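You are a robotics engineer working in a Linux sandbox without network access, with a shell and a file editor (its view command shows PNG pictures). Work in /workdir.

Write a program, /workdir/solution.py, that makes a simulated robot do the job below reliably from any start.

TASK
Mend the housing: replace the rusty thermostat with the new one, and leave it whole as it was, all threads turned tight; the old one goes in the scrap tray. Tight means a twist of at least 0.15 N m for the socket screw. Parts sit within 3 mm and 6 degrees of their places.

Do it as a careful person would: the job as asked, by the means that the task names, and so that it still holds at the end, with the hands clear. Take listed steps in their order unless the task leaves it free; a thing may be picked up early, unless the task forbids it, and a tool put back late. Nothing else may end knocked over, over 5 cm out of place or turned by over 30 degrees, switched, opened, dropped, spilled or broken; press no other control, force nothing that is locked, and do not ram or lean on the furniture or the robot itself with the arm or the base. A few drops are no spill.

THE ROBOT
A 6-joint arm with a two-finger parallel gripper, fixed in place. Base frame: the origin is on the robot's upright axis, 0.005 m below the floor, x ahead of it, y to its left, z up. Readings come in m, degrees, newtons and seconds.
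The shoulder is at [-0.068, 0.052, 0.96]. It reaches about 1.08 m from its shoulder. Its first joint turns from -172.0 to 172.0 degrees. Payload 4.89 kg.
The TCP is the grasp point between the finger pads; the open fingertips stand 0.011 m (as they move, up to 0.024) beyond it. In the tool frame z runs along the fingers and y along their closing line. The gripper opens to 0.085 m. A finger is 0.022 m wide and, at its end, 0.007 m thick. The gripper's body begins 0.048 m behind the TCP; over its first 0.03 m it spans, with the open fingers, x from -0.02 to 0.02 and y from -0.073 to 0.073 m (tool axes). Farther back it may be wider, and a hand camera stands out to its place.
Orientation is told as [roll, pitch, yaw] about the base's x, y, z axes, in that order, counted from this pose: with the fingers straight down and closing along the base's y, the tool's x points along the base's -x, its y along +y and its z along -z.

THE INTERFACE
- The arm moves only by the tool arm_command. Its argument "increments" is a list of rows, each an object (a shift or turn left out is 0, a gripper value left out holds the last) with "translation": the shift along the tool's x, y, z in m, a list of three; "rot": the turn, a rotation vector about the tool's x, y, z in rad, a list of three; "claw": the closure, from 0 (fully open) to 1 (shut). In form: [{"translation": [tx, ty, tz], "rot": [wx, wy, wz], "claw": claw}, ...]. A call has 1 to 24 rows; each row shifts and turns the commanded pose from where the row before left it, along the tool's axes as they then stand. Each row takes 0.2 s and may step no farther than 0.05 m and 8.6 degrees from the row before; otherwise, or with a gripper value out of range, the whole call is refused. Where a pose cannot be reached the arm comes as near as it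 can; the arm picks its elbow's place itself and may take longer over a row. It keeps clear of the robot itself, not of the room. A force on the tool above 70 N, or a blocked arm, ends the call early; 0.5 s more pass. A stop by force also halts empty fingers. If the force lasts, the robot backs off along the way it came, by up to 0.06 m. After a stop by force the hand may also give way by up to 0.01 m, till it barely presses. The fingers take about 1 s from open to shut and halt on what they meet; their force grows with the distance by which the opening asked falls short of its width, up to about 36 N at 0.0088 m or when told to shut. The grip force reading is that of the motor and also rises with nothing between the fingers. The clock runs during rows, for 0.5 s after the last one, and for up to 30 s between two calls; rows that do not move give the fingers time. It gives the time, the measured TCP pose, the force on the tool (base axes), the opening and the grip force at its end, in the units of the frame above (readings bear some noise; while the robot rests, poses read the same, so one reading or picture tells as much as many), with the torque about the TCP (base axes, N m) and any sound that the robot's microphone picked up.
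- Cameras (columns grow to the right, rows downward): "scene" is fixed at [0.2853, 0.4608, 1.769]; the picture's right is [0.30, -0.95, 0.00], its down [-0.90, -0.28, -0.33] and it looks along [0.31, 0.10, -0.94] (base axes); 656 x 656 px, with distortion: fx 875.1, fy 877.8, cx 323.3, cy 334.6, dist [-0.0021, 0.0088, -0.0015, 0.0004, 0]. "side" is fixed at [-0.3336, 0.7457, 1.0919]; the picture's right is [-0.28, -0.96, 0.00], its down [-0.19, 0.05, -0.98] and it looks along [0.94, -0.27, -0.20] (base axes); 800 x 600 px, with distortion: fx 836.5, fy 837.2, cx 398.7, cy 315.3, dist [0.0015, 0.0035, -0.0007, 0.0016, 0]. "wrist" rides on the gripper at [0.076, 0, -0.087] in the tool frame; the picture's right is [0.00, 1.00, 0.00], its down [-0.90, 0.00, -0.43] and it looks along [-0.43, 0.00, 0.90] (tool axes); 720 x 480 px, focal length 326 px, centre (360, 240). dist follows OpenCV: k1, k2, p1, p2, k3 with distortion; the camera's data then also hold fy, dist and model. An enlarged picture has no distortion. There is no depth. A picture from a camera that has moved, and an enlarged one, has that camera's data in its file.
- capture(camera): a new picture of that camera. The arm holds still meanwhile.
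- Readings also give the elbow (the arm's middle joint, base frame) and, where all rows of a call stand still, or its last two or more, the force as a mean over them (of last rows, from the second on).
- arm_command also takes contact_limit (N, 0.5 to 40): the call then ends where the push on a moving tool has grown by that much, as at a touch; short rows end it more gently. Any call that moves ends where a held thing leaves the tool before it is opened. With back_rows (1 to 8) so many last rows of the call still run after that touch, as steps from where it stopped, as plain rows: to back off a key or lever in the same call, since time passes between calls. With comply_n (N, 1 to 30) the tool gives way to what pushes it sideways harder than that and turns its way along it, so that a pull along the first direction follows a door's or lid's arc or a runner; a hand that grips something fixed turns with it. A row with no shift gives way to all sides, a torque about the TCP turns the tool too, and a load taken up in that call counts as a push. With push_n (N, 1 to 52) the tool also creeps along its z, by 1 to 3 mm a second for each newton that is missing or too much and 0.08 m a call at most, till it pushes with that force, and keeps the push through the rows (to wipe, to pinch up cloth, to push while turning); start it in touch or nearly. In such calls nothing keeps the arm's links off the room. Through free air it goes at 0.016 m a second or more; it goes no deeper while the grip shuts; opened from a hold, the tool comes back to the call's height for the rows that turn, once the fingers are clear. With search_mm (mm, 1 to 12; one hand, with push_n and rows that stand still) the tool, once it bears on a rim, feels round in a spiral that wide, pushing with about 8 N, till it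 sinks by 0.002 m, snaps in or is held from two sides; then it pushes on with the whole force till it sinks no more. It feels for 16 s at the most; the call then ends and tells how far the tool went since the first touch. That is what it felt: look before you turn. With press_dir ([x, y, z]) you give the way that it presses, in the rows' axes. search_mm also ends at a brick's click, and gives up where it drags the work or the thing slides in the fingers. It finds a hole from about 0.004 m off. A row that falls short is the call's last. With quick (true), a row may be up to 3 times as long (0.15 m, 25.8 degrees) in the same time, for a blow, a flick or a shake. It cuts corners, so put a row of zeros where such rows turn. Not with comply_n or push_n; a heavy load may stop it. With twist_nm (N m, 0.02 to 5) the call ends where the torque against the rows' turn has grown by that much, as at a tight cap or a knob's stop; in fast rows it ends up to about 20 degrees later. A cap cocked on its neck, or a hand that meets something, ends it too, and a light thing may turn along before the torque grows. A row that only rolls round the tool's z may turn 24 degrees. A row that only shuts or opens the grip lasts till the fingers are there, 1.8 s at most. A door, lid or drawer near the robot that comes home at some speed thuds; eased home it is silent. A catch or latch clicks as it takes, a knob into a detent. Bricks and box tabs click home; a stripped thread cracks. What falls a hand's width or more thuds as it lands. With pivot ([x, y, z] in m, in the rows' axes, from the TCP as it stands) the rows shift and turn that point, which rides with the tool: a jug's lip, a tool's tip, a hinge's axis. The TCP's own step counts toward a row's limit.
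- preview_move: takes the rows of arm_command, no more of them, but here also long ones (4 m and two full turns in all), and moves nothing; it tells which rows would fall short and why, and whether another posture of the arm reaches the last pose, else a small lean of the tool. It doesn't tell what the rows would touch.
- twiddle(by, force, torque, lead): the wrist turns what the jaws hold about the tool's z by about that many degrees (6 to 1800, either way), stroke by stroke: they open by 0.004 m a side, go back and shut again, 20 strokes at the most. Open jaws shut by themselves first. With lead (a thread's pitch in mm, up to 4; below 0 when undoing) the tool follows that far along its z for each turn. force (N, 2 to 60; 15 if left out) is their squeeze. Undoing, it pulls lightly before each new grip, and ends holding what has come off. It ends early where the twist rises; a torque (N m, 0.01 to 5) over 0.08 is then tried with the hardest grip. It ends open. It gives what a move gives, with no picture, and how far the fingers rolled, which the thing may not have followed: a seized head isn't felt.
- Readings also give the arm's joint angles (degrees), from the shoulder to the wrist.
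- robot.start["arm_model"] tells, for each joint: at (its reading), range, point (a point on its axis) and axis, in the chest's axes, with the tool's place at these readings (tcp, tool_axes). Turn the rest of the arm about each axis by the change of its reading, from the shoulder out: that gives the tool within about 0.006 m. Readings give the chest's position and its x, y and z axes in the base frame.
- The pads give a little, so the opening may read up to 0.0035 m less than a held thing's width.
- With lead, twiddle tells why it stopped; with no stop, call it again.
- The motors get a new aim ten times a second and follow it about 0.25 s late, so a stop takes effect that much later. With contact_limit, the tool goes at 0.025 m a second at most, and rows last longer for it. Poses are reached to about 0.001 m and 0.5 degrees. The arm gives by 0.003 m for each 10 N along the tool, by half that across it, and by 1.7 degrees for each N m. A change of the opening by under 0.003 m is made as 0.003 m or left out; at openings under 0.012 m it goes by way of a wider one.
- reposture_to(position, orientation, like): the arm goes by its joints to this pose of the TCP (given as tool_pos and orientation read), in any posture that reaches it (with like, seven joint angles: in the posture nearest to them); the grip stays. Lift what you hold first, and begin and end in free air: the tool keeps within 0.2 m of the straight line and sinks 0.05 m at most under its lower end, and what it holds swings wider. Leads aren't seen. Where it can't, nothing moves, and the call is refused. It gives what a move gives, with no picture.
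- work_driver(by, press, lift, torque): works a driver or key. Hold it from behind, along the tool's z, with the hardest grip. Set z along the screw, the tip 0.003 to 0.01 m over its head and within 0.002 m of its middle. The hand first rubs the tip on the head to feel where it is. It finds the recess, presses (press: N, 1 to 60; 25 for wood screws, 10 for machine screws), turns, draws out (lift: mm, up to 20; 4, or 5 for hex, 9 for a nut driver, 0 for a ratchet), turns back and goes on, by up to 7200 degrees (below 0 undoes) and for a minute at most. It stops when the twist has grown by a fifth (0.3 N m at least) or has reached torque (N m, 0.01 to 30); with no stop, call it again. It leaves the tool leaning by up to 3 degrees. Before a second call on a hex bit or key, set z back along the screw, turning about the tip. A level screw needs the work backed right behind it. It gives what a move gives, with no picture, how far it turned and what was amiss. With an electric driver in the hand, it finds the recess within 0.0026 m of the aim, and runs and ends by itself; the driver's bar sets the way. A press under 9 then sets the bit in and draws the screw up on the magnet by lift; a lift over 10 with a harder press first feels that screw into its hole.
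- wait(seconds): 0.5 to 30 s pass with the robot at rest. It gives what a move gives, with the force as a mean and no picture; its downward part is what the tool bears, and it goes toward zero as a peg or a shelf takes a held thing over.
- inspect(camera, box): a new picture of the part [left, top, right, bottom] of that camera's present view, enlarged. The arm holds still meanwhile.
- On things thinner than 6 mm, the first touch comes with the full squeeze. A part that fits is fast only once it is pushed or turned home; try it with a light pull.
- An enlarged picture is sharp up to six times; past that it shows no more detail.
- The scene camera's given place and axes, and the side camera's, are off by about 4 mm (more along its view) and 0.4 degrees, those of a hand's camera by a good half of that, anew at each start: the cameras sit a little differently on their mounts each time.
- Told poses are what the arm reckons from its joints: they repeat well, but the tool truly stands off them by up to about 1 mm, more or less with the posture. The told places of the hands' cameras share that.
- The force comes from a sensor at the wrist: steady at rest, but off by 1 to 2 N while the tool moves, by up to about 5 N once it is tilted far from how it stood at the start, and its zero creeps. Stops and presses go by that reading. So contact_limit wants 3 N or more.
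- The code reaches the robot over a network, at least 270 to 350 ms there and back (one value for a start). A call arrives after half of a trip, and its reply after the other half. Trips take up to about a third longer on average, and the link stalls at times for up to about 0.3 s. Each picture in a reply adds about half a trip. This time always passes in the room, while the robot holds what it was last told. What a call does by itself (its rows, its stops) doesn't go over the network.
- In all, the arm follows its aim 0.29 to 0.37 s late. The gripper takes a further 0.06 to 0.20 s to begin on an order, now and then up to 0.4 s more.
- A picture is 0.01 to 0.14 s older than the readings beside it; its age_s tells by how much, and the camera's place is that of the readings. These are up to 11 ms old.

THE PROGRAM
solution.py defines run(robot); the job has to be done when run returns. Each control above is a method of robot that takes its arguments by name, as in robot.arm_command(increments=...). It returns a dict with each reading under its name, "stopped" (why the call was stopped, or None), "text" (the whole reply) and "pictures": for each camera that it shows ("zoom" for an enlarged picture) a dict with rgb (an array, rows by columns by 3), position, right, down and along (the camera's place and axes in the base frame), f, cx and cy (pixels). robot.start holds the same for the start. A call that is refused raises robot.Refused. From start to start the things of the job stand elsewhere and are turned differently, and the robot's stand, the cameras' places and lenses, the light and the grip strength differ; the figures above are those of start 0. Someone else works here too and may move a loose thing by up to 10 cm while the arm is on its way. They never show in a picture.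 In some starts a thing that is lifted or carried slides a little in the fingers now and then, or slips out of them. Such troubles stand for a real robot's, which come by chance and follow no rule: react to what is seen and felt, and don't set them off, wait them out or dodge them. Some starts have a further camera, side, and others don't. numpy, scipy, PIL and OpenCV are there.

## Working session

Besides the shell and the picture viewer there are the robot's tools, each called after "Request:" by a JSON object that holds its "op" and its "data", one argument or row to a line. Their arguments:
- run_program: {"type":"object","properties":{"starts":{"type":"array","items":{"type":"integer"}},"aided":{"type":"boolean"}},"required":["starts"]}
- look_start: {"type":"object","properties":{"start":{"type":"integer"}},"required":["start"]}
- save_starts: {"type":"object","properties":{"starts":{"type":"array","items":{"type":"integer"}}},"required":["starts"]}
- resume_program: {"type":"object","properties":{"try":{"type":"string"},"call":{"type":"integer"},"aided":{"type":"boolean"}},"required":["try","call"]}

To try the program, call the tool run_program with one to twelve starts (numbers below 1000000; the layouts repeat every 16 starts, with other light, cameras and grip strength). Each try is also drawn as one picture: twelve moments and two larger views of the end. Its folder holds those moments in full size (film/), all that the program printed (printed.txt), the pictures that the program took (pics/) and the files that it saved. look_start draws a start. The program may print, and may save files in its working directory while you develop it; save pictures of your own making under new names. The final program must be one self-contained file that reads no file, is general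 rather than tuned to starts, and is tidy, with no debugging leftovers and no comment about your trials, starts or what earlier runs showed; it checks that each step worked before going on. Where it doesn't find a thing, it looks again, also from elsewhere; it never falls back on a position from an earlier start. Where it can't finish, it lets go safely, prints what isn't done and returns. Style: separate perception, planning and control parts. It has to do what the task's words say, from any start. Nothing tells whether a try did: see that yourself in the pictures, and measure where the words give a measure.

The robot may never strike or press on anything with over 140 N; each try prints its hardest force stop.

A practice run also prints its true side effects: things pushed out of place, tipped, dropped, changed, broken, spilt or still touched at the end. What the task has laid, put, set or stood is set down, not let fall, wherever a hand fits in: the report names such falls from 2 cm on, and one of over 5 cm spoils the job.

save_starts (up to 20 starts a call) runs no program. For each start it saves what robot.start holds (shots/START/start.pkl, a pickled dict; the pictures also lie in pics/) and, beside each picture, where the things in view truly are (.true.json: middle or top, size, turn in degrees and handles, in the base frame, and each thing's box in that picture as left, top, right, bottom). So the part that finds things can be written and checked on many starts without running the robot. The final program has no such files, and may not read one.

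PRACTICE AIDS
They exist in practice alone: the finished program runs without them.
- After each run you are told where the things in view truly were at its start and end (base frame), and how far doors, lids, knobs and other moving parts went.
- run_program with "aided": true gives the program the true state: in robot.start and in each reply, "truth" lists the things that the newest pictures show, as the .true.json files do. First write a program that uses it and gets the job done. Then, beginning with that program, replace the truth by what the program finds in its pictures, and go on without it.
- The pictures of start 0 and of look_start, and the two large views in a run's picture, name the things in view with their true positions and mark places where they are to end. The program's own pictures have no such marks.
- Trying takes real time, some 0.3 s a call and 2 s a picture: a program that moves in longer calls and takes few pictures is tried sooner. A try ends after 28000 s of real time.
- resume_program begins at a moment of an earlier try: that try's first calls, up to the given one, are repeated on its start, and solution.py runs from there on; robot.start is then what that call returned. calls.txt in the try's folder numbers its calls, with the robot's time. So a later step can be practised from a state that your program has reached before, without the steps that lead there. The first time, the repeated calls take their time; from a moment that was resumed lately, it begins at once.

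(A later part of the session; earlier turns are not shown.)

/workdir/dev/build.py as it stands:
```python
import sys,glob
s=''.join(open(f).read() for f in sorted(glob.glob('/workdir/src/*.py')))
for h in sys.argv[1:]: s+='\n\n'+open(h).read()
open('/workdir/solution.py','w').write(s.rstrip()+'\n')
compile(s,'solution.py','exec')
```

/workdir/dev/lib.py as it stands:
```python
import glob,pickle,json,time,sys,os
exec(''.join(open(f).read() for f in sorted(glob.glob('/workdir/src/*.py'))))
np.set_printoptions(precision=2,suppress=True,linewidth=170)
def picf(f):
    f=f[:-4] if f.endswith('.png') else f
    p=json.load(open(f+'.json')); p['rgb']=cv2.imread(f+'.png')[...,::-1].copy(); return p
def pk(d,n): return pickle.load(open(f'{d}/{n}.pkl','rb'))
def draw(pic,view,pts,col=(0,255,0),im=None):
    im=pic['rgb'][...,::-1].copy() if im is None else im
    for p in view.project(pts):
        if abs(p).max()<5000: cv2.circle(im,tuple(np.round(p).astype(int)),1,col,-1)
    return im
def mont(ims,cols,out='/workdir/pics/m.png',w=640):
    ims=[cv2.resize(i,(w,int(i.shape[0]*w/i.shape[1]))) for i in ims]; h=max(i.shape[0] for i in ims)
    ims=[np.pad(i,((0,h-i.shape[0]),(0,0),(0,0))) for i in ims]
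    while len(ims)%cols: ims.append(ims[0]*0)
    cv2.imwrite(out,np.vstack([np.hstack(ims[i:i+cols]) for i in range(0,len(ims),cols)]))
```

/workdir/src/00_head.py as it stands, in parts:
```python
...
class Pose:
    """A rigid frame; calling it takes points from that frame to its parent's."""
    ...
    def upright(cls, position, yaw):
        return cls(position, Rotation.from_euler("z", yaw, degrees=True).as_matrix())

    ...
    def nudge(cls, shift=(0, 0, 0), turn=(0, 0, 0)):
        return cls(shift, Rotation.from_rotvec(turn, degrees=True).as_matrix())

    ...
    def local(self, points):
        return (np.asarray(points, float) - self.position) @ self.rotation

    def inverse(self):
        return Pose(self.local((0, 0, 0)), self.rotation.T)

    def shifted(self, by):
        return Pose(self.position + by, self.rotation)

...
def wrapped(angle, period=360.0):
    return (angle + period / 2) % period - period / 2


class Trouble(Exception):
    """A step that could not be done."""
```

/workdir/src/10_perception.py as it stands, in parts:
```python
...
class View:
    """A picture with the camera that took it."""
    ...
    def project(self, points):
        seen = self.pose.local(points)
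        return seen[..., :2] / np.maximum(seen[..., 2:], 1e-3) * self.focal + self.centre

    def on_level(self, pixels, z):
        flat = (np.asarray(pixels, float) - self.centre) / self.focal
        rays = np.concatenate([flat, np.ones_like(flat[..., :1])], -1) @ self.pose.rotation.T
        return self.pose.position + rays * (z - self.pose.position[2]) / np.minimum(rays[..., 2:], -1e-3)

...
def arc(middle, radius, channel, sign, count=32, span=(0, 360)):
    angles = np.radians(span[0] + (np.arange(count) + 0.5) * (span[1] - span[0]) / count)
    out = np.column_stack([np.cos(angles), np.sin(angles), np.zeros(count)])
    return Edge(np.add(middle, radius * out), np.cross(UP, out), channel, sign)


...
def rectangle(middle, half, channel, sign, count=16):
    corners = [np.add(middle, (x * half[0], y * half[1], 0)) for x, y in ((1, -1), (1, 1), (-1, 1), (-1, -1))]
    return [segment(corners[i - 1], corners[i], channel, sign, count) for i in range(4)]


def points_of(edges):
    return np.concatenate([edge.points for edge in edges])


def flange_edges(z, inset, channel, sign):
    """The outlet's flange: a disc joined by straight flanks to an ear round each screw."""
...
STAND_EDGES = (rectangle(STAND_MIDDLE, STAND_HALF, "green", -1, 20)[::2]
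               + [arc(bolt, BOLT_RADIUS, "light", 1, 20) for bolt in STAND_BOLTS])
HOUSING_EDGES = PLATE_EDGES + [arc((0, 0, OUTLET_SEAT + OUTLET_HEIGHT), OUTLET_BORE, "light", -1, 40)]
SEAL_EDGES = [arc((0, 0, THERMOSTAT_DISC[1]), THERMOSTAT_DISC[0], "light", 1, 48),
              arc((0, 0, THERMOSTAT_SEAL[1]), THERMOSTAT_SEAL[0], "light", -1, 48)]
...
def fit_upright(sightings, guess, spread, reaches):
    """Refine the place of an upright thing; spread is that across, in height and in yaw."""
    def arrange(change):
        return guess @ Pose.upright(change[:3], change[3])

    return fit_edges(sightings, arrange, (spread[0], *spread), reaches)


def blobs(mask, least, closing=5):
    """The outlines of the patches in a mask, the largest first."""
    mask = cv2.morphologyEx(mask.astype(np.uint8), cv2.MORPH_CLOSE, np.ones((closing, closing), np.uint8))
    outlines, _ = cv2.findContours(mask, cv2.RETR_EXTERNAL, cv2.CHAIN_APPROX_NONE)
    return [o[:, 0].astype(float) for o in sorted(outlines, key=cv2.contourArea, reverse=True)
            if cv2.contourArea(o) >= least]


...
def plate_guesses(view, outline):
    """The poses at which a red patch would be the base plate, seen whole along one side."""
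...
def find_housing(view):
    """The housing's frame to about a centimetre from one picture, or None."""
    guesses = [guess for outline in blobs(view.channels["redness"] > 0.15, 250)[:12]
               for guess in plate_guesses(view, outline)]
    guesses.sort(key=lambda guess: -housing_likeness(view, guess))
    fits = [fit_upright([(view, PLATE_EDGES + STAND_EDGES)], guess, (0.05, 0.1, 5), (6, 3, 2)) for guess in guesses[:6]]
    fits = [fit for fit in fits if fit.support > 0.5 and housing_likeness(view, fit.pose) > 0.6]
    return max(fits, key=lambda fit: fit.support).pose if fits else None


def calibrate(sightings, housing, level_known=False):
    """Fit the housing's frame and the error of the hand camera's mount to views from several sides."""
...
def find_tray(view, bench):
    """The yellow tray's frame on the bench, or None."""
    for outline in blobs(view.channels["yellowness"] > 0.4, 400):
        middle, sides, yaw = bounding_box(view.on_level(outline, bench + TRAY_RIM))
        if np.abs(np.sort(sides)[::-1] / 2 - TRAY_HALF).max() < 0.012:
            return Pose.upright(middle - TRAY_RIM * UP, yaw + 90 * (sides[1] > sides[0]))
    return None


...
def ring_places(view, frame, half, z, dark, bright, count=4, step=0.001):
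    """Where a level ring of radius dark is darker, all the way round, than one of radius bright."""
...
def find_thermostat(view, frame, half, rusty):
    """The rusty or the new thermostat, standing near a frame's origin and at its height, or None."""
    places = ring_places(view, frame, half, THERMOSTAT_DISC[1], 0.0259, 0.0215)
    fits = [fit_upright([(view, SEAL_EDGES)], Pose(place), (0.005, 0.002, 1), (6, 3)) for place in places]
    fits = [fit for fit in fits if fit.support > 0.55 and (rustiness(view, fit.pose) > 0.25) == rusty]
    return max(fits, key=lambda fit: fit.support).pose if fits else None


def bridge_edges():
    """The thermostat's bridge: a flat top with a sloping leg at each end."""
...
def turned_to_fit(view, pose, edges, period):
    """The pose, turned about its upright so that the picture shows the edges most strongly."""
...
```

```bash
cd /workdir && python3 - <<'EOF'
s=open('src/10_perception.py').read()
s=s.replace('''    guesses = [guess for outline in blobs(view.channels["redness"] > 0.15, 250)[:12]
               for guess in plate_guesses(view, outline)]
''','''    red = view.channels["redness"] > 0.15 + np.maximum(view.channels["yellowness"], 0)
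    guesses = [guess for outline in blobs(red, 250)[:12] for guess in plate_guesses(view, outline)]
''')
s=s.replace('''view.on_level(outline, bench + TRAY_RIM))
        if np.abs(np.sort(sides)[::-1] / 2 - TRAY_HALF).max() < 0.012:
            return Pose.upright(middle - TRAY_RIM * UP,''','''view.on_level(outline, bench + 0.7 * TRAY_RIM))
        if np.abs(np.sort(sides)[::-1] / 2 - TRAY_HALF).max() < 0.016:
            return Pose.upright((*middle[:2], bench),''')
s=s.replace('''SEAL_EDGES = [''','''BORE_EDGES = [arc((0, 0, OUTLET_HEIGHT), OUTLET_BORE, "light", -1, 40)]
FLANGE_EDGES = flange_edges(OUTLET_FLANGE - 0.0022, 0, "red", 1)
SEAL_EDGES = [''')
s+='''def find_outlet(view, frame, half):
    """The outlet, standing near a frame's origin and at its height, or None."""
    fits = []
    for place in ring_places(view, frame, half, OUTLET_HEIGHT, OUTLET_BORE - 0.002, OUTLET_BORE + 0.0012):
        bore = fit_upright([(view, BORE_EDGES)], Pose(place, frame.rotation), (0.005, 0.001, 1), (8, 3))
        if bore.support > 0.6:
            turned = turned_to_fit(view, bore.pose, FLANGE_EDGES, 180)
            fits.append(fit_upright([(view, BORE_EDGES + FLANGE_EDGES)], turned, (0.005, 0.001, 3), (5, 3)))
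    fits = [fit for fit in fits if fit.support > 0.45]
    return max(fits, key=lambda fit: fit.support).pose if fits else None


'''
open('src/10_perception.py','w').write(s)
EOF
cat > src/20_planning.py <<'EOF'
# ======================================================================================
# Planning
# ======================================================================================
# Poses of the hand have z up along the fingers and y along their closing line; the camera
# stands out toward -x.

Step = namedtuple("Step", "pose opening", defaults=[None])

TRAVEL_HEIGHT = 0.175
SWING = 38.0
SCREW_GRIP = 0.0175
SCREW_OPENING = 0.020


def straight_steps(start, goal, bearing, stride, opening=None):
    """Steps along a line; the wrist turns the way that keeps it within half a turn of the bearing."""
    yaws = [bearing + wrapped(pose.yaw - bearing) for pose in (start, goal)]
    leans = [(Pose.upright((0, 0, 0), -pose.yaw) @ pose).turn for pose in (start, goal)]
    turning = abs(yaws[1] - yaws[0]) + np.linalg.norm(leans[1] - leans[0])
    count = int(max(np.linalg.norm(goal.position - start.position) / stride - 1e-6, turning / 8)) + 1
    return [Step(Pose.upright(start.position + t * (goal.position - start.position), yaws[0] + t * (yaws[1] - yaws[0]))
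                 @ Pose.nudge(turn=leans[0] + t * (leans[1] - leans[0])), opening)
            for t in np.arange(1, count + 1) / count]


def roll_steps(middle, first, last, rise=(0.0, 0.0)):
    """Steps that roll the hand about its own axis between two angles, rising as it goes."""
    return [Step(middle @ Pose.upright((rise[0] + t * (rise[1] - rise[0])) * UP, first + t * (last - first)))
            for t in (0.31, 0.62, 0.93, 1, 1)]


def stroke_steps(middle, way, pull=0.0):
    """The two halves of a finger stroke on a screw head: shut and turn, then open and swing back.

    way is 1 to undo and -1 to do up.  The swing is kept short of the outlet's neck.
    """
    rise = way * THREAD_PITCH * 2 * SWING / 360 + pull
    first, last = -way * SWING, way * SWING
    turn = [Step(middle @ Pose.upright((0, 0, 0), first), SCREW_HEAD - 0.005)]
    turn += roll_steps(middle, first, last, (0, rise))
    return turn, [Step(turn[-1].pose, SCREW_OPENING)] + roll_steps(middle, last, first, (rise, 0))


def nearest_yaw(yaw, wanted):
    """Of the two yaws at which the fingers take a thing alike, the one nearer to the wanted one."""
    return wanted + wrapped(yaw - wanted, 180)


def gap_to_box(points, frame, half):
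    return np.linalg.norm(np.maximum(np.abs(frame.local(points)[..., :2]) - half, 0), axis=-1)


def resting_place(housing, tray, thermostat):
    """A free place on the bench in front of the housing, for the outlet."""
    outline = points_of(FLANGE_EDGES)

    def merit(place):
        points = place(outline)
        gap = min(gap_to_box(points, housing, PLATE_HALF).min(),
                  gap_to_box(points, housing @ Pose(STAND_MIDDLE), STAND_HALF).min() - 0.02,
                  gap_to_box(points, tray, TRAY_HALF).min(),
                  gap_to_box(points, thermostat, (0, 0)).min() - THERMOSTAT_SEAL[0] - 0.01)
        return min(gap, 0.035) - 0.03 * np.linalg.norm(place.position - housing.position)

    places = [housing @ Pose((x, y, 0)) for x in np.arange(-0.25, 0.26, 0.01) for y in np.arange(-0.17, -0.115, 0.01)]
    return max(places, key=merit)


EOF
cat > src/30_control.py <<'EOF'
# ======================================================================================
# Control
# ======================================================================================

class Arm:
    """Moves the hand, and keeps the pose that the robot was last told to take."""

    TOOL_AXES = np.array([-1.0, 1.0, -1.0])

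    def __init__(self, robot):
        self.robot = robot
        self.reading = robot.start
        self.aim = self.pose
        self.mount_error = Pose()
        self.lens = View(robot.capture(camera="wrist")["pictures"]["wrist"])
        self.mount = self.pose.inverse() @ self.lens.told

    @property
    def pose(self):
        turn = Rotation.from_euler("xyz", self.reading["orientation"], degrees=True)
        return Pose(self.reading["tool_pos"], turn.as_matrix())

    @property
    def bearing(self):
        return self.reading["joint angles"][0]

    @property
    def opening(self):
        return self.reading["gripper_width"]

    @property
    def force(self):
        return np.array(self.reading.get("mean force", self.reading["force"]), float)

    @property
    def twist(self):
        return self.reading["ft_torque"][2]

    def row(self, before, step):
        change = before.inverse() @ step.pose
        row = {"translation": np.round(self.TOOL_AXES * change.position, 7).tolist(),
               "rot": np.round(self.TOOL_AXES * np.radians(change.turn), 7).tolist()}
        if step.opening is not None:
            row["claw"] = float(np.clip(1 - step.opening / FULL_OPENING, 0, 1))
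        return row

    def follow(self, steps, **options):
        """Go through the steps; gives why the robot stopped on the way, or None."""
        for first in range(0, len(steps), 24):
            part = steps[first:first + 24]
            poses = [self.aim] + [step.pose for step in part]
            self.reading = self.robot.arm_command(increments=list(map(self.row, poses, part)), **options)
            self.aim = poses[-1]
            if self.reading["stopped"]:
                self.aim = self.pose
                return self.reading["stopped"]
        return None

    def steps_through(self, goals, stride, opening=None):
        return [step for start, goal in zip((self.aim, *goals), goals)
                for step in straight_steps(start, goal, self.bearing, stride, opening)]

    def move(self, *goals, stride=0.035, opening=None):
        """Go through free air."""
        stopped = self.follow(self.steps_through(goals, stride, opening))
        if stopped:
            raise Trouble(f"the arm was stopped on its way ({stopped})")
        if np.linalg.norm(self.pose.position - self.aim.position) > 0.005:
            raise Trouble("a place is out of the arm's reach")

    def move_exactly(self, *goals, **options):
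        """Go through free air, and work off what the arm is left short or beyond."""
        self.move(*goals, **options)
        for _ in range(3):
            error = goals[-1].inverse() @ self.pose
            if np.abs(error.position).max() < 0.00025 and np.abs(error.turn).max() < 0.2:
                break
            self.aim = self.aim @ Pose.nudge(0.7 * error.position, 0.7 * error.turn)
            self.move(goals[-1])

    def feel(self, rise, limit=4.0, stride=0.001):
        """Go slowly up or down; tells whether something was in the way."""
        start = self.aim
        stopped = self.follow(self.steps_through([start.shifted(rise * UP)], stride), contact_limit=limit)
        if stopped and "row's line" in stopped:
            self.aim = start.shifted((self.pose.position[2] - start.position[2]) * UP)
        return bool(stopped)

    def rest(self, rows=3):
        self.follow([Step(self.aim)] * rows)

    def set_fingers(self, opening):
        self.follow([Step(self.aim, opening), Step(self.aim), Step(self.aim)])

    def holds(self, width):
        return -0.004 < self.opening - width < 0.002

    def drive(self, **options):
        self.reading = self.robot.work_driver(**options)
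        self.aim = self.pose

    def look(self, points=None):
        """A picture from the hand camera, enlarged on some points if they are given."""
        if points is None:
            return View(self.robot.capture(camera="wrist")["pictures"]["wrist"], self.mount_error)
        self.lens.pose = self.pose @ self.mount @ self.mount_error
        pixels = self.lens.project(points)
        low = np.clip(pixels.min(0) - 12, 0, self.lens.size - 40)
        high = np.clip(pixels.max(0) + 12, low + 40, self.lens.size)
        reply = self.robot.inspect(camera="wrist", box=[int(edge) for edge in (*low, *high)])
        return View(reply["pictures"]["zoom"], self.mount_error)

    def look_from_above(self):
        return View(self.robot.capture(camera="scene")["pictures"]["scene"])


EOF
cat > src/40_job.py <<'EOF'
# ======================================================================================
# The job
# ======================================================================================

class Job:
    def __init__(self, robot):
        self.arm = Arm(robot)
        self.housing = None
        self.key_yaw = 0.0

    def at(self, x, y, z, yaw=90.0):
        """A pose of the hand, given in the housing frame."""
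        return self.housing @ Pose.upright((x, y, z), yaw)

    def raised(self, pose, height=TRAVEL_HEIGHT):
        return pose.shifted((self.housing.position[2] + height - pose.position[2]) * UP)

    def travel(self, goal, height=TRAVEL_HEIGHT, opening=None, exact=True):
        """Go up, across and down to a pose."""
        arm = self.arm
        arm.move(self.raised(arm.aim, height), stride=0.025)
        arm.move(self.raised(goal, height), opening=opening)
        (arm.move_exactly if exact else arm.move)(goal, stride=0.025)

    # ---- finding the work ----

    def survey(self):
        arm = self.arm
        self.housing = find_housing(arm.look_from_above())
        if self.housing is None:
            raise Trouble("the housing was not found")
        arm.move(self.at(0, -0.08, 0.26))
        self.housing = find_housing(arm.look())
        sightings = []
        for place, edges in (((-0.03, 0, 0.175, 180), HOUSING_EDGES), ((0, 0, 0.18, 90), HOUSING_EDGES),
                             ((0.16, 0.015, 0.175, 90), STAND_EDGES), ((0.03, 0, 0.175, 0), HOUSING_EDGES)):
            arm.move(self.at(*place))
            sightings.append((arm.look(self.housing(points_of(edges))), edges))
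        fit, arm.mount_error = calibrate(sightings, self.housing)
        self.housing = fit.pose
        expected = self.at(-SCREW_SPACING, 0, SCREW_TOP + FINGERTIP, 0)
        arm.set_fingers(0)
        self.travel(expected.shifted(0.012 * UP))
        if not arm.feel(-0.024):
            raise Trouble("no screw was felt where the pictures show it")
        self.housing = self.housing.shifted((arm.pose.position[2] - expected.position[2]) * UP)
        fit, arm.mount_error = calibrate(sightings, self.housing, level_known=True)
        self.housing = fit.pose
        if fit.support < 0.6:
            raise Trouble("the housing was not made out")

    def overview(self):
        self.arm.move(self.raised(self.arm.aim), self.at(0, -0.08, 0.26), stride=0.03)
        self.arm.set_fingers(FULL_OPENING)
        return self.arm.look()

    # ---- handling ----

    def take(self, grip, opening, width, clearance=0.02):
        """Come down on a thing and shut the fingers on it."""
        self.travel(grip.shifted(clearance * UP), opening=opening)
        if self.arm.feel(-clearance, stride=0.002):
            raise Trouble("the fingers met something on the way to a grip")
        self.arm.set_fingers(0)
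        if not self.arm.holds(width):
            raise Trouble("a grip missed")

    def set_down(self, grip, opening, clearance, height=TRAVEL_HEIGHT):
        arm = self.arm
        self.travel(grip.shifted(clearance * UP), height)
        touched = clearance > 0.012 and arm.feel(0.01 - clearance, stride=0.0015)
        touched = touched or arm.feel(grip.position[2] - 0.005 - arm.aim.position[2])
        short = arm.pose.position[2] - grip.position[2]
        note("set_down", touched, round(short * 1000, 1))
        if short > 0.004:
            raise Trouble("a thing did not go down to its place")
        arm.set_fingers(opening)

    # ---- the key ----

    def key_grip(self, yaw):
        return self.at(*KEY_SLEEVE, KEY_TOP - 0.003, yaw)

    def turn_key(self, yaw):
        """Swing the key's handle round in its sleeve."""
        self.take(self.key_grip(self.key_yaw), 0.04, 0.018, 0.03)
        self.arm.move(self.key_grip(yaw))
        self.arm.set_fingers(0.04)
        self.key_yaw = yaw

    def tighten(self):
        arm = self.arm
        self.take(self.key_grip(self.key_yaw), 0.04, 0.018, 0.03)
        reach = KEY_LENGTH - 0.003
        arm.move(self.raised(arm.aim, 0.205), stride=0.015)
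        for side in (1, -1):
            arm.move(self.at(side * SCREW_SPACING, -0.05, 0.205))
            self.travel(self.at(side * SCREW_SPACING, 0, SCREW_TOP + reach + 0.005), 0.205)
            arm.drive(by=360, press=10, lift=5, torque=0.5)
            arm.rest()
            arm.move(self.raised(arm.aim, 0.205), stride=0.005)
            arm.move(self.at(side * SCREW_SPACING, -0.05, 0.205))
        arm.move(self.at(0.1, -0.05, 0.205, 45))
        self.set_down(self.key_grip(0), 0.04, 0.035, 0.205)

    # ---- the screws ----

    def screw_grip(self, side):
        return self.at(side * SCREW_SPACING, 0, SCREW_TOP + SCREW_GRIP, 90 + 90 * side)

    def parked_grip(self, side):
        return self.at(*STAND_HOLES[side < 0], 0.029 + SCREW_GRIP, 0)

    def undo_screw(self, side):
        arm, middle = self.arm, self.screw_grip(side)
        self.travel(middle @ Pose.upright(0.012 * UP, -SWING), opening=SCREW_OPENING)
        if arm.feel(-0.012, stride=0.002):
            raise Trouble("the fingers met something at a screw")
        turn, back = stroke_steps(middle, 1)
        arm.follow(turn)
        arm.follow(back)
        for _ in range(13):
            if arm.follow(2 * (turn + back)):
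                raise Trouble("the hand was stopped while undoing a screw")
        middle = middle.shifted(0.006 * UP)
        arm.move(middle @ Pose.upright((0, 0, 0), -SWING))
        turn, back = stroke_steps(middle, 1, 0.0013)
        for _ in range(16):
            arm.follow(turn)
            if not arm.feel(0.004):
                return
            arm.move(turn[-1].pose)
            arm.follow(back)
        raise Trouble("a screw did not come free")

    def park_screw(self, side):
        arm = self.arm
        arm.feel(0.014, stride=0.002)
        arm.move(self.raised(arm.aim))
        arm.look(arm.pose([(x, y, -0.03) for x in (-0.02, 0.02) for y in (-0.015, 0.015)]))
        self.set_down(self.parked_grip(side), SCREW_OPENING, 0.022)
        arm.move(arm.aim.shifted(0.02 * UP), stride=0.01)
        arm.look(arm.pose([(x, y, -0.05) for x in (-0.02, 0.02) for y in (-0.015, 0.015)]))

    def fit_screw(self, side):
        arm, middle = self.arm, self.screw_grip(side)
        self.take(self.parked_grip(side), SCREW_OPENING, SCREW_HEAD, 0.014)
        arm.feel(0.02, stride=0.003)
        arm.move(self.raised(arm.aim))
        arm.look(arm.pose([(x, y, -0.03) for x in (-0.02, 0.02) for y in (-0.015, 0.015)]))
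        self.set_down(middle @ Pose.upright(THREAD_LENGTH * UP, SWING), SCREW_OPENING, 0.02)
        arm.look(arm.pose([(x, y, -0.03) for x in (-0.02, 0.02) for y in (-0.015, 0.015)]))
        arm.move(middle @ Pose.upright(0.002 * UP, SWING), stride=0.003)
        turn, back = stroke_steps(middle.shifted(0.002 * UP), -1, -0.001)
        for _ in range(4):
            arm.follow(turn)
            arm.follow(back)
        turn, back = stroke_steps(middle, -1)
        arm.follow(turn)
        for _ in range(20):
            arm.follow(2 * (back + turn))
            if arm.twist > 0.09:
                break
        arm.set_fingers(SCREW_OPENING)

    # ---- the outlet and the thermostats ----

    def lift_off_outlet(self):
        view = self.overview()
        tray = find_tray(view, self.housing.position[2])
        new = find_thermostat(view, self.housing, (0.4, 0.3), rusty=False)
        self.outlet = resting_place(self.housing, tray, new)
        grip = Pose.upright((OUTLET_HEIGHT + 0.003) * UP, 90)
        self.take(self.housing.shifted(OUTLET_SEAT * UP) @ grip, 0.055, OUTLET_NECK, 0.025)
        self.arm.feel(0.01, limit=10, stride=0.002)
        self.set_down(self.outlet @ grip, 0.055, 0.012, 0.18)

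    def scrap_old(self):
        tray = find_tray(self.overview(), self.housing.position[2])
        self.take(self.at(0, 0, THERMOSTAT_SEAT + 0.066, 0), 0.03, BRIDGE_WIDTH)
        self.arm.feel(0.012, limit=10, stride=0.002)
        self.set_down(Pose.upright(tray((0, 0, TRAY_FLOOR + 0.066)), self.housing.yaw + 60), 0.03, 0.012)

    def seat_new(self):
        arm = self.arm
        new = find_thermostat(self.overview(), self.housing, (0.4, 0.3), rusty=False)
        new = Pose((*new.position[:2], self.housing.position[2]), self.housing.rotation)
        arm.move(new @ Pose.upright((0, 0.04, TRAVEL_HEIGHT), 90))
        view = arm.look(new(points_of(rectangle(0.03 * UP, (0.04, 0.04), "light", 0))))
        new = turned_to_fit(view, find_thermostat(view, new, (0.06, 0.06), rusty=False), bridge_edges(), 180)
        yaw = nearest_yaw(new.yaw, self.housing.yaw + 90)
        self.take(self.raised(Pose.upright(new.position, yaw), 0.066), 0.03, BRIDGE_WIDTH)
        arm.move(self.raised(arm.aim), stride=0.02)
        arm.look(arm.pose([(x, y, -0.033) for x in (-0.035, 0.03) for y in (-0.03, 0.03)]))
        yaw = nearest_yaw(0, yaw - self.housing.yaw)
        self.set_down(self.at(0, 0, THERMOSTAT_SEAT + 0.066, yaw), 0.03, 0.045)

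    def refit_outlet(self):
        arm = self.arm
        self.travel(self.outlet @ Pose.upright((0, 0.02, 0.15), 90), opening=0.07, exact=False)
        view = arm.look(self.outlet(points_of(FLANGE_EDGES + BORE_EDGES) * (1.2, 1.2, 1)))
        outlet = find_outlet(view, self.outlet, (0.05, 0.05))
        note("outlet", self.outlet.local(outlet.position) * 1000, outlet.yaw - self.outlet.yaw)
        grip = Pose.upright((OUTLET_HEIGHT + 0.003) * UP, 90)
        self.take(self.raised(outlet, 0) @ grip, 0.055, OUTLET_NECK, 0.025)
        arm.move(self.raised(arm.aim, 0.18), stride=0.02)
        arm.look((arm.pose @ grip.inverse())(points_of(FLANGE_EDGES + BORE_EDGES)))
        self.set_down(self.housing.shifted(OUTLET_SEAT * UP) @ grip, 0.055, 0.028, 0.18)
        self.travel(self.at(0, 0.02, 0.18), exact=False, opening=FULL_OPENING)
        arm.look(self.housing(points_of(FLANGE_EDGES + BORE_EDGES) + OUTLET_SEAT * UP))

    def plan(self):
        return [
            ("find the housing", self.survey),
            ("turn key", lambda: self.turn_key(90)),
            ("undo 1", lambda: self.undo_screw(1)),
            ("park 1", lambda: self.park_screw(1)),
            ("undo -1", lambda: self.undo_screw(-1)),
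            ("park -1", lambda: self.park_screw(-1)),
            ("outlet off", self.lift_off_outlet),
            ("scrap", self.scrap_old),
            ("new", self.seat_new),
            ("outlet on", self.refit_outlet),
            ("fit -1", lambda: self.fit_screw(-1)),
            ("fit 1", lambda: self.fit_screw(1)),
            ("tighten", self.tighten),
            ("clear", self.overview),
        ]


def run(robot):
    job = Job(robot)
    for name, step in job.plan():
        try:
            step()
        except Trouble as trouble:
            print(f"Not done: {name}: {trouble}")
            return
EOF
cat > dev/hook.py <<'EOF'
# ---------------- development hook ----------------
import pickle as _pk, traceback as _tb
np.set_printoptions(precision=2, suppress=True, linewidth=200)
_LOG = None
_JOB = [None]
def note(*a):
    print(*a, file=_LOG, flush=True)
class _Proxy:
    def __init__(s, r):
        s._r = r; s.start = r.start; s.Refused = r.Refused; s.n = 0; s.seen = {}
    def __getattr__(s, name):
        def call(**kw):
            s.n += 1
            o = getattr(s._r, name)(**kw)
            H = _JOB[0].housing if _JOB[0] is not None and _JOB[0].housing is not None else Pose()
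            k = {a: (len(b) if a == 'increments' else b) for a, b in kw.items()}
            if 'tool_pos' in o:
                p = H.inverse() @ Pose(o['tool_pos'], Rotation.from_euler('xyz', o['orientation'], degrees=True).as_matrix())
                extra = [f'{a}={o[a]}' for a in o if 'sound' in a or 'heard' in a]
                note(f"{s.n} t={o['time_s']} {name[:3]} {list(k.values())} p={p.position*1000} y={p.yaw:.1f} tl={p.tilt:.1f} F={np.array(o.get('mean force', o['force']))@H.rotation} T={np.array(o['ft_torque'])@H.rotation} w={o['gripper_width']*1000:.1f} g={o['gripper_force']}", (o['stopped'] or '')[:75], *extra)
                if name not in ('arm_command', 'wait') or 'short' in o['text']: note('   TEXT', o['text'].split('chest axes')[-1].split('\n', 1)[-1])
            else:
                note(s.n, name, k)
                if 'truth' in o: _pk.dump(o['truth'], open(f'truth_{s.n}.pkl', 'wb'))
            if name in ('capture', 'inspect') and _JOB[0] is not None:
                a = _JOB[0].arm
                pic = list(o['pictures'].values())[0]
                _pk.dump(dict(n=s.n, pos=np.array(pic['position']), f=pic['f'], cx=pic['cx'], age=pic.get('age_s'), H=(H.position, H.rotation), hand=(a.pose.position, a.pose.rotation), err=(a.mount_error.position, a.mount_error.rotation), w=a.opening, truth=o.get('truth'), stack=[f.name for f in _tb.extract_stack()[:-1]][-7:]), open('views.pkl', 'ab'))
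            lines = []
            for t in o.get('truth') or []:
                if 'centre' in t: lines.append((t['name'], tuple(t['centre']), t.get('yaw'), t.get('tilt'), tuple(t.get('foot_top_z', ()))))
            for l in lines:
                if l not in s.seen.get(l[0], []):
                    note('      *', l[0], H.local(l[1]) * 1000, 'yaw', None if l[2] is None else round(wrapped(l[2] - H.yaw)), 'tilt', l[3], (np.array(l[4]) - H.position[2]) * 1000)
            for l in lines: s.seen[l[0]] = [m for m in lines if m[0] == l[0]]
            return o
        return call
_run = run
_plan = Job.plan
_init = Job.__init__
def _init2(self, robot):
    _init(self, robot); _JOB[0] = self
Job.__init__ = _init2
def _state(job):
    def enc(v):
        if isinstance(v, Pose): return ('POSE', v.position.tolist(), v.rotation.tolist())
        if isinstance(v, dict): return {k: enc(x) for k, x in v.items()}
        if isinstance(v, np.ndarray): return v.tolist()
        if isinstance(v, np.floating): return float(v)
        return v
    return dict(job={k: enc(v) for k, v in vars(job).items() if k not in ('arm', 'robot')}, arm={k: enc(v) for k, v in vars(job.arm).items() if k not in ('robot', 'reading', 'lens')})
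RESUME = None
def _plan2(self):
    steps = _plan(self)
    if RESUME:
        def dec(v):
            if isinstance(v, tuple) and v and v[0] == 'POSE': return Pose(v[1], v[2])
            if isinstance(v, dict): return {k: dec(x) for k, x in v.items()}
            return v
        for k, v in RESUME['job'].items(): setattr(self, k, dec(v))
        for k, v in RESUME['arm'].items(): setattr(self.arm, k, dec(v))
        steps = steps[RESUME['index']:RESUME.get('stop')]
    def wrap(i, name, f):
        def g():
            note('=====', i, name)
            print(repr(dict(_state(self), index=i, name=name, call=self.arm.robot.n)), file=open('states.txt', 'a'))
            f()
        return name, g
    return [wrap(i + (RESUME['index'] if RESUME else 0), *s) for i, s in enumerate(steps)]
Job.plan = _plan2
def run(robot):
    global _LOG
    _LOG = open('log.txt', 'w')
    _run(_Proxy(robot))
EOF
sed -i "/truth_{s.n}/d" dev/hook.py
python3 dev/build.py dev/hook.py && python3 dev/t1.py | grep -E "^5|t21"
```

```text
5 [0.6271, 0.1087, 1.0235] radial [-4.71 -6.48  2.69] -0.3 1.26 [-4.1  -5.13 -1.31] [-4.64 -5.19] 0.3
start21 [0.78 0.8  1.7 ] [-0.01 -0.    1.08] 0.07 0.94 0.1 [-0.83  0.63] [-0.28 -0.73] 0 0 0 
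```

Request:
{"op": "run_program", "data": {
  "starts": [0,17,18,19],
  "aided": true
}}

```text
start 0: the program ran to its end; ended at 504 s after 190 calls; force stops 0; side effects: none; picture: runs/013_start0/film.png
truly, at the start (base frame, m): new thermostat middle [0.675, 0.446, 0.773], turned -41.0 degrees; water outlet middle [0.66, 0.583, 0.839], turned -52.0 degrees; socket screw middle [0.631, 0.62, 0.81], turned -52.0 degrees; socket screw middle [0.69, 0.545, 0.81], turned -52.0 degrees; rusty thermostat middle [0.66, 0.583, 0.797], turned -52.0 degrees; scrap top [0.498, 0.706, 0.749], turned -34.0 degrees
truly, at the end (base frame, m): new thermostat middle [0.66, 0.583, 0.797], turned -52.0 degrees; water outlet middle [0.604, 0.437, 0.781], turned -54.0 degrees; socket screw middle [0.763, 0.475, 0.763], turned -68.0 degrees; socket screw middle [0.781, 0.452, 0.763], turned 114.0 degrees; rusty thermostat middle [0.497, 0.708, 0.777], turned 8.0 degrees; scrap top [0.498, 0.706, 0.749], turned -34.0 degrees; scrap tray middle [0.498, 0.706, 0.762], turned -34.0 degrees; hex key middle [0.808, 0.419, 0.818], turned 38.0 degrees; leaflet middle [0.86, 0.737, 0.878], turned -58.0 degrees
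Not done: outlet on: a grip missed

start 17: the program ran to its end; ended at 1069 s after 343 calls; force stops 0; side effects: th key is still touched; picture: runs/013_start17/film.png
truly, at the start (base frame, m): new thermostat middle [0.528, 0.585, 0.765], turned 42.0 degrees; water outlet middle [0.669, 0.618, 0.83], turned -52.0 degrees; socket screw middle [0.639, 0.656, 0.801], turned -52.0 degrees; socket screw middle [0.698, 0.58, 0.801], turned -52.0 degrees; scrap top [0.479, 0.72, 0.74], turned -69.0 degrees
truly, at the end (base frame, m): new thermostat middle [0.669, 0.619, 0.789], turned 128.0 degrees; water outlet middle [0.668, 0.618, 0.83], turned -52.0 degrees; socket screw middle [0.639, 0.656, 0.801], turned -46.0 degrees; socket screw middle [0.698, 0.58, 0.801], turned -60.0 degrees; rusty thermostat middle [0.478, 0.721, 0.769], turned 8.0 degrees; scrap top [0.479, 0.72, 0.74], turned -69.0 degrees; hex key middle [0.814, 0.459, 0.835], turned -51.0 degrees; leaflet middle [0.813, 0.837, 0.869], turned -65.0 degrees
Not done: tighten: a thing did not go down to its place

start 18: the program ran to its end; ended at 1042 s after 347 calls; force stops 0; side effects: none; picture: runs/013_start18/film.png
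truly, at the start (base frame, m): new thermostat middle [0.395, 0.596, 0.774], turned 148.0 degrees; water outlet middle [0.476, 0.677, 0.84], turned -40.0 degrees; socket screw middle [0.439, 0.708, 0.811], turned -40.0 degrees; socket screw middle [0.513, 0.646, 0.811], turned -40.0 degrees; scrap top [0.287, 0.831, 0.75], turned -26.0 degrees; hex key middle [0.654, 0.548, 0.819], turned -40.0 degrees
truly, at the end (base frame, m): new thermostat middle [0.476, 0.677, 0.798], turned 140.0 degrees; water outlet middle [0.477, 0.677, 0.84], turned -40.0 degrees; socket screw middle [0.439, 0.708, 0.811], turned -38.0 degrees; socket screw middle [0.513, 0.646, 0.811], turned 8.0 degrees; rusty thermostat middle [0.286, 0.833, 0.778], turned 20.0 degrees; scrap top [0.287, 0.831, 0.75], turned -26.0 degrees; hex key middle [0.654, 0.548, 0.819], turned -39.0 degrees; scrap tray middle [0.287, 0.831, 0.763], turned -26.0 degrees; leaflet middle [0.622, 0.901, 0.878], turned -50.0 degrees

start 19: the program ran to its end; ended at 393 s after 137 calls; force stops 0; side effects: th screw0 is still touched; picture: runs/013_start19/film.png
truly, at the start (base frame, m): new thermostat middle [0.545, 0.538, 0.767], turned -20.0 degrees; water outlet middle [0.561, 0.647, 0.832], turned -46.0 degrees; socket screw middle [0.528, 0.681, 0.803], turned -46.0 degrees; socket screw middle [0.594, 0.612, 0.803], turned -46.0 degrees; rusty thermostat middle [0.561, 0.647, 0.791], turned -46.0 degrees; scrap top [0.387, 0.727, 0.742], turned -24.0 degrees; scrap tray middle [0.387, 0.727, 0.756], turned -24.0 degrees
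truly, at the end (base frame, m): new thermostat middle [0.545, 0.538, 0.767], turned -20.0 degrees; water outlet middle [0.561, 0.647, 0.832], turned -46.0 degrees; socket screw middle [0.673, 0.553, 0.77], turned -58.0 degrees; socket screw middle [0.694, 0.531, 0.756], turned 129.0 degrees; rusty thermostat middle [0.561, 0.647, 0.791], turned -46.0 degrees; scrap top [0.387, 0.727, 0.742], turned -24.0 degrees; hex key middle [0.724, 0.5, 0.811], turned 44.0 degrees; leaflet middle [0.65, 0.892, 0.871], turned -63.0 degrees; scrap tray middle [0.387, 0.727, 0.756], turned -24.0 degrees
Not done: park -1: a thing did not go down to its place
```

```bash
cd /workdir && cat > dev/sec.sh <<'EOF'
#!/bin/bash
# sec.sh rundir from to : log between section indices, compact
awk -v a="$2" -v b="$3" '/^=====/{s=$2} (s>=a && s<=b)' runs/$1/log.txt | sed -E 's/([0-9]\.[0-9])[0-9]([] ].*F=)/\1\2/; s/ +/ /g; s/\[ /[/g; s/ \]/]/g; s/stopped in row ([0-9]+): the force on the tool changed.*/TOUCH\1/'
EOF
chmod +x dev/sec.sh; dev/sec.sh 013_start18 0 3 | cut -c1-170
```

```text
1 capture {'camera': 'wrist'}
 * new thermostat [395. 596. 774.] yaw 148 tilt 0 [746. 803.]
 * water outlet [476. 677. 840.] yaw -40 tilt 0 [804. 876.]
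 * socket screw [439. 708. 811.] yaw -40 tilt 0 [797. 825.]
 * socket screw [513. 646. 811.] yaw -40 tilt 0 [797. 825.]
 * hex key [654. 548. 819.] yaw -40 tilt 0 [764. 874.]
===== 0 find the housing
2 capture {'camera': 'scene'}
3 t=3.4 arm [7] p=[0.1 -79.45 258.97] y=90.2 tl=0.4 F=[-0.04 -0.42 0.1] T=[0.07 -0.03 -0.01] w=85.1 g=0.1 
 * scrap tray [-244.09 -0.4 14.77] yaw 14 tilt 0 [-2.23 32.77]
 * leaflet [-31.13 267.5 129.77] yaw -10 tilt 0 [-2.23 262.77]
4 capture {'camera': 'wrist'}
5 t=7.3 arm [12] p=[-30.3 -0.15 175.31] y=-180.0 tl=0.2 F=[1.09 0.26 -0.2] T=[-0.04 0.15 0.01] w=85.1 g=0.1 
6 inspect {'camera': 'wrist', 'box': [251, 5, 469, 261]}
 * rusty thermostat [0.62 -0.42 51.71] yaw 0 tilt 0 [23.71 80.71]
7 t=11.2 arm [12] p=[0.1 -0.16 180.71] y=90.0 tl=0.1 F=[0.4 0.46 -0.1] T=[-0.07 0.06 -0.02] w=85.1 g=0.1 
8 inspect {'camera': 'wrist', 'box': [235, 89, 486, 296]}
9 t=13.8 arm [5] p=[160.3 15.06 175.01] y=90.1 tl=0.1 F=[0.32 0.4 0.3] T=[-0.07 0.05 -0.01] w=85.1 g=0.0 
10 inspect {'camera': 'wrist', 'box': [254, 124, 402, 244]}
11 t=17.6 arm [12] p=[29.6 0.27 175.71] y=0.0 tl=0.2 F=[-0.13 0.15 0.4] T=[-0.01 -0.02 -0.02] w=85.1 g=0.1 
12 inspect {'camera': 'wrist', 'box': [251, 7, 469, 261]}
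13 t=21.2 arm [3] p=[29.4 0.91 175.75] y=-0.1 tl=0.1 F=[0.65 -0.38 0.14] T=[0.03 0.13 0.] w=0.0 g=20.3 
14 t=22.3 arm [1] p=[29.4 0.91 175.75] y=-0.1 tl=0.1 F=[0.88 -0.44 0.2] T=[0.07 0.12 0.] w=0.0 g=21.1 
15 t=23.9 arm [3] p=[-48.2 -0.1 175.15] y=-0.1 tl=0.1 F=[-0.35 0.1 -0.6] T=[0. -0.05 -0.01] w=0.0 g=21.0 
16 t=25.4 arm [3] p=[-48.2 -0.1 115.25] y=-0.1 tl=0.1 F=[0.6 0.37 0.2] T=[-0.04 0.08 0.] w=0.0 g=21.0 
17 t=29.5 arm [24, 4.0] p=[-48.4 0.02 103.25] y=-0.1 tl=0.1 F=[-0.29 -0.12 0.7] T=[0.02 -0.04 0.01] w=0.0 g=20.5 TOUCH16
===== 1 turn key
18 t=31.1 arm [3] p=[-48.3 -0.13 174.9] y=-0.1 tl=0.1 F=[0.22 0.05 -0.4] T=[-0.01 0.02 -0.03] w=0.0 g=21.1 
19 t=33.6 arm [8] p=[219.3 14.87 174.5] y=0.0 tl=0.2 F=[0.23 0.19 -0.2] T=[-0.04 0.02 0.] w=40.0 g=0.0 
20 t=34.8 arm [1] p=[219.1 14.96 155.] y=-0.1 tl=0.1 F=[0.87 0.21 0.2] T=[-0.02 0.12 0.01] w=40.0 g=0.0 
21 t=38.7 arm [15, 4.0] p=[219.3 15.02 125.] y=-0.1 tl=0.1 F=[0.7 -0.06 0.2] T=[0. 0.09 0.01] w=40.0 g=0.1 
22 t=40.9 arm [3] p=[219.3 15.02 125.2] y=-0.1 tl=0.1 F=[0.62 -0.11 0.44] T=[0.01 0.08 0.01] w=18.0 g=30.2 
23 t=44.2 arm [12] p=[219.3 15.2 125.2] y=89.9 tl=0.2 F=[0.7 -0.06 0.2] T=[0.04 0.1 0.] w=18.0 g=29.5 
 * hex key [219.28 14.95 73.1] yaw 90 tilt 0 [18.1 128.1]
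24 t=46.2 arm [3] p=[219.2 15.17 125.2] y=89.8 tl=0.2 F=[0.67 -0.24 0.18] T=[0.03 0.05 -0.01] w=40.0 g=0.1 
===== 2 undo 1
25 t=47.6 arm [2] p=[219.1 14.75 174.6] y=89.8 tl=0.2 F=[0.38 0.32 -0.1] T=[-0.04 0.05 -0.01] w=40.0 g=0.0 
26 t=49.9 arm [7] p=[47.5 -0.16 174.7] y=141.9 tl=0.2 F=[0.27 0.61 0.3] T=[-0.09 0.06 -0.01] w=20.0 g=0.1 
27 t=51.5 arm [3] p=[47.9 -0.2 108.] y=141.8 tl=0.1 F=[0.63 -0.13 -0.3] T=[0.01 0.08 0.] w=20.0 g=0.0 
28 t=52.6 arm [1] p=[47.9 -0.27 108.2] y=141.8 tl=0.1 F=[0.82 -0.36 0.1] T=[0.04 0.1 0.] w=20.0 g=0.1 
29 t=53.8 arm [1] p=[47.9 -0.2 108.1] y=142.3 tl=0.1 F=[0.6 0.37 0.1] T=[-0.06 0.07 -0.01] w=20.0 g=0.2 
30 t=55.0 arm [1] p=[48.0 -0.13 109.3] y=142.3 tl=0.1 F=[0.44 0.1 0.] T=[-0.02 0.07 -0.02] w=20.0 g=0.0 
31 t=57.1 arm [6, 4.0] p=[48.5 0.18 96.6] y=141.8 tl=0.1 F=[0.19 0.55 0.] T=[-0.08 0.02 0.] w=20.0 g=0.0 
32 t=59.7 arm [6] p=[48.1 0.64 98.] y=-142.0 tl=0.3 F=[0.03 0.28 2.7] T=[-0.02 0.01 -0.02] w=11.7 g=16.6 
 * socket screw [48.22 -0.08 65.1] yaw 68 tilt 0 [51.1 79.1]
33 t=62.0 arm [6] p=[48.1 0.14 97.1] y=142.1 tl=0.3 F=[0.09 0.2 0.3] T=[-0.04 0. -0.01] w=20.0 g=0.1 
34 t=69.2 arm [24] p=[48.0 0.01 96.9] y=141.9 tl=0.2 F=[-0.13 0.15 0.2] T=[-0.04 -0.02 0.] w=20.0 g=0.0 
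 * socket screw [48.22 -0.08 65.1] yaw -172 tilt 0 [51.1 79.1]
35 t=76.7 arm [24] p=[47.9 0.09 97.2] y=142.0 tl=0.2 F=[0.31 0.26 0.2] T=[-0.05 0.05 -0.02] w=20.5 g=0.0 
 * socket screw [48.22 -0.08 66.1] yaw -20 tilt 0 [52.1 80.1]
36 t=83.9 arm [24] p=[48.5 0.46 97.5] y=141.9 tl=0.2 F=[-0.19 0.23 -0.2] T=[-0.04 -0.03 0.] w=20.0 g=0.0 
 * socket screw [48.22 -0.08 66.1] yaw 130 tilt 0 [52.1 80.1]
37 t=91.3 arm [24] p=[48.5 0.32 97.5] y=141.9 tl=0.2 F=[0.29 0.12 -0.1] T=[-0.01 0.03 0.] w=20.5 g=0.0 
 * socket screw [48.22 -0.08 67.1] yaw -79 tilt 0 [53.1 81.1]
38 t=98.6 arm [24] p=[48.4 0.39 97.] y=141.9 tl=0.4 F=[0.41 0.6 0.2] T=[-0.09 0.05 0.] w=20.0 g=0.1 
 * socket screw [48.22 -0.08 67.1] yaw 73 tilt 0 [53.1 81.1]
39 t=106.0 arm [24] p=[48.1 0.0 97.4] y=141.8 tl=0.1 F=[0.1 -0.44 0.7] T=[0.06 0.01 -0.01] w=20.0 g=0.1 
 * socket screw [48.22 -0.08 68.1] yaw -136 tilt 0 [54.1 82.1]
40 t=113.6 arm [24] p=[48.5 0.32 97.4] y=141.8 tl=0.2 F=[-0.29 -0.12 0.] T=[0.02 -0.04 0.01] w=19.6 g=0.2 
 * socket screw [48.22 -0.08 68.1] yaw 16 tilt 0 [54.1 82.1]
41 t=121.0 arm [24] p=[47.9 0.45 97.6] y=141.9 tl=0.2 F=[0.2 -0.09 0.] T=[0. 0.03 -0.02] w=20.0 g=0.1 
 * socket screw [48.22 -0.08 69.1] yaw 168 tilt 0 [55.1 83.1]
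42 t=128.4 arm [24] p=[47.8 0.1 97.7] y=142.2 tl=0.1 F=[-0.05 0.22 0.4] T=[-0.03 0. -0.01] w=20.0 g=0.1 
 * socket screw [48.22 -0.08 70.1] yaw -41 tilt 0 [56.1 84.1]
43 t=135.8 arm [24] p=[47.8 0.24 97.6] y=141.9 tl=0.3 F=[0.93 0.13 0.1] T=[-0.04 0.13 0.] w=20.0 g=0.1 
 * socket screw [48.22 -0.08 70.1] yaw 112 tilt 0 [56.1 84.1]
44 t=143.8 arm [24] p=[47.8 0.16 97.4] y=142.0 tl=0.1 F=[0.15 0.13 0.5] T=[-0.01 0.02 -0.01] w=20.0 g=0.0 
 * socket screw [48.22 -0.08 71.1] yaw -97 tilt 0 [57.1 85.1]
45 t=151.1 arm [24] p=[48.5 0.32 97.3] y=141.9 tl=0.2 F=[-0.18 0.37 0.3] T=[-0.04 -0.03 0.] w=20.0 g=0.1 
 * socket screw [48.22 -0.08 71.1] yaw 55 tilt 0 [57.1 85.1]
46 t=158.6 arm [24] p=[48.2 0.2 96.8] y=141.9 tl=0.2 F=[0.55 0.59 0.1] T=[-0.08 0.09 0.] w=20.0 g=0.0 
 * socket screw [48.22 -0.08 72.1] yaw -154 tilt 0 [58.1 86.1]
47 t=159.7 arm [1] p=[48.3 0.27 103.3] y=142.0 tl=0.2 F=[0.1 0.35 -0.3] T=[-0.06 0.02 -0.01] w=20.0 g=0.1 
48 t=162.4 arm [6] p=[48.1 0.21 103.4] y=-141.9 tl=0.3 F=[0.33 0.54 -2.5] T=[-0.07 0.02 -0.02] w=13.2 g=20.9 
 * socket screw [48.22 -0.08 72.1] yaw -78 tilt 0 [58.1 86.1]
49 t=164.0 arm [4, 4.0] p=[48.0 0.29 103.4] y=-142.0 tl=0.3 F=[0.19 -0.23 0.] T=[-0.11 0.02 0.01] w=13.2 g=20.8 TOUCH4
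50 t=165.2 arm [1] p=[48.0 0.29 103.4] y=-142.0 tl=0.3 F=[0.33 0.54 -2.] T=[-0.07 0.05 -0.02] w=13.2 g=20.9 
51 t=167.5 arm [6] p=[48.1 0.28 102.8] y=142.1 tl=0.3 F=[0.37 0.96 -0.1] T=[-0.14 0.06 -0.01] w=20.5 g=0.1 
 * socket screw [48.22 -0.08 72.1] yaw -77 tilt 0 [58.1 86.1]
52 t=170.1 arm [6] p=[48.0 -0.07 103.] y=-141.6 tl=0.2 F=[-2.2 -0.79 0.1] T=[-0.09 0.14 -0.01] w=12.8 g=18.2 
 * socket screw [48.22 -0.08 72.1] yaw -2 tilt 0 [58.1 86.1]
53 t=171.6 arm [4, 4.0] p=[48.1 -0. 103.] y=-141.9 tl=0.3 F=[-0.47 -0.53 0.3] T=[-0.03 0.05 -0.01] w=12.8 g=18.2 TOUCH4
54 t=172.7 arm [1] p=[48.1 -0. 103.] y=-141.8 tl=0.4 F=[-2.43 -0.99 -1.] T=[-0.05 0.04 0.01] w=12.8 g=18.2 
55 t=175.1 arm [6] p=[48.6 0.24 102.7] y=141.9 tl=0.1 F=[0.44 0.1 0.7] T=[-0.02 0.07 0.] w=20.0 g=0.0 
56 t=177.8 arm [6] p=[48.1 0.14 104.2] y=-141.8 tl=0.1 F=[-0.37 0.6 -0.1] T=[-0.1 -0.04 -0.01] w=13.2 g=17.7 
 * socket screw [48.22 -0.08 74.1] yaw 74 tilt 0 [60.1 88.1]
57 t=179.6 arm [4, 4.0] p=[48.1 0.0 108.5] y=-141.9 tl=0.1 F=[0.44 0.88 -0.7] T=[-0.14 0.07 0.] w=13.2 g=17.8 
 * socket screw [48.22 -0.08 78.1] yaw 74 tilt 0 [64.1 92.1]
===== 3 park 1
58 t=181.9 arm [7, 4.0] p=[48.8 0.43 122.2] y=-141.9 tl=0.1 F=[0.28 -0.03 -0.1] T=[0. 0.04 -0.02] w=13.2 g=17.7 
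 * socket screw [48.99 0.56 92.1] yaw 74 tilt 0 [78.1 106.1]
59 t=183.3 arm [2] p=[48.7 0.37 175.4] y=-141.9 tl=0.1 F=[-0.19 1.01 -0.1] T=[-0.15 -0.02 -0.01] w=13.2 g=17.5 
 * socket screw [48.99 0.56 145.1] yaw 74 tilt 0 [131.1 159.1]
60 inspect {'camera': 'wrist', 'box': [315, 231, 414, 335]}
61 t=184.9 arm [1] p=[48.8 0.43 175.2] y=-141.9 tl=0.1 F=[-0.14 0.99 -0.08] T=[-0.11 0.02 -0.01] w=13.2 g=18.0 
62 t=190.7 arm [24] p=[159.3 13.85 174.7] y=31.0 tl=0.1 F=[-0.1 0.44 -0.2] T=[-0.07 -0.02 0.] w=13.2 g=17.1 
 * socket screw [159.48 13.27 144.1] yaw -113 tilt 0 [130.1 158.1]
63 t=192.4 arm [4] p=[177.2 15.71 174.7] y=-0.1 tl=0.2 F=[-0.32 0.38 -0.2] T=[-0.07 -0.03 -0.01] w=13.2 g=17.9 
 * socket screw [177.41 15.2 144.1] yaw -144 tilt 0 [130.1 158.1]
64 t=194.4 arm [5] p=[177.4 15.48 67.8] y=0.0 tl=0.1 F=[0.49 0.67 0.2] T=[-0.1 0.07 0.] w=13.2 g=17.8 
 * socket screw [177.41 15.2 38.1] yaw -144 tilt 0 [24.1 52.1]
65 t=195.6 arm [1] p=[176.3 14.94 69.5] y=0.0 tl=0.1 F=[0.38 0.32 0.4] T=[-0.04 0.07 0.] w=13.2 g=17.6 
 * socket screw [176.64 14.55 39.1] yaw -144 tilt 0 [25.1 53.1]
66 t=196.7 arm [1] p=[177.5 15.68 68.3] y=0.0 tl=0.2 F=[0.38 0.32 0.9] T=[-0.04 0.05 0.01] w=13.2 g=17.6 
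 * socket screw [177.41 15.2 38.1] yaw -144 tilt 0 [24.1 52.1]
67 t=197.8 arm [1] p=[176.9 14.2 68.3] y=0.0 tl=0.1 F=[0.92 -0.01 0.3] T=[0.01 0.13 0.] w=13.2 g=18.0 
 * socket screw [177.28 13.79 38.1] yaw -144 tilt 0 [24.1 52.1]
68 t=200.4 arm [8, 4.0] p=[176.7 14.54 56.2] y=0.0 tl=0.1 F=[0.44 0.1 0.6] T=[-0.04 0.07 0.01] w=13.2 g=17.7 
 * socket screw [177.28 13.79 26.1] yaw -144 tilt 0 [12.1 40.1]
69 t=203.7 arm [15, 4.0] p=[176.6 14.34 48.] y=0.0 tl=0.1 F=[1.08 0.12 0.3] T=[-0.02 0.15 0.] w=13.2 g=18.1 TOUCH12
 * socket screw [176.64 14.55 18.1] yaw -144 tilt 0 [4.1 32.1]
set_down True 1.5
70 t=205.7 arm [3] p=[176.6 14.41 48.] y=0.0 tl=0.1 F=[1. 0.34 0.25] T=[-0.06 0.17 0.01] w=20.0 g=0.0 
71 t=207.0 arm [2] p=[176.7 14.26 68.] y=0.0 tl=0.1 F=[0.61 0.51 -0.4] T=[-0.07 0.08 0.] w=20.0 g=0.0 
72 inspect {'camera': 'wrist', 'box': [319, 211, 409, 309]}
```

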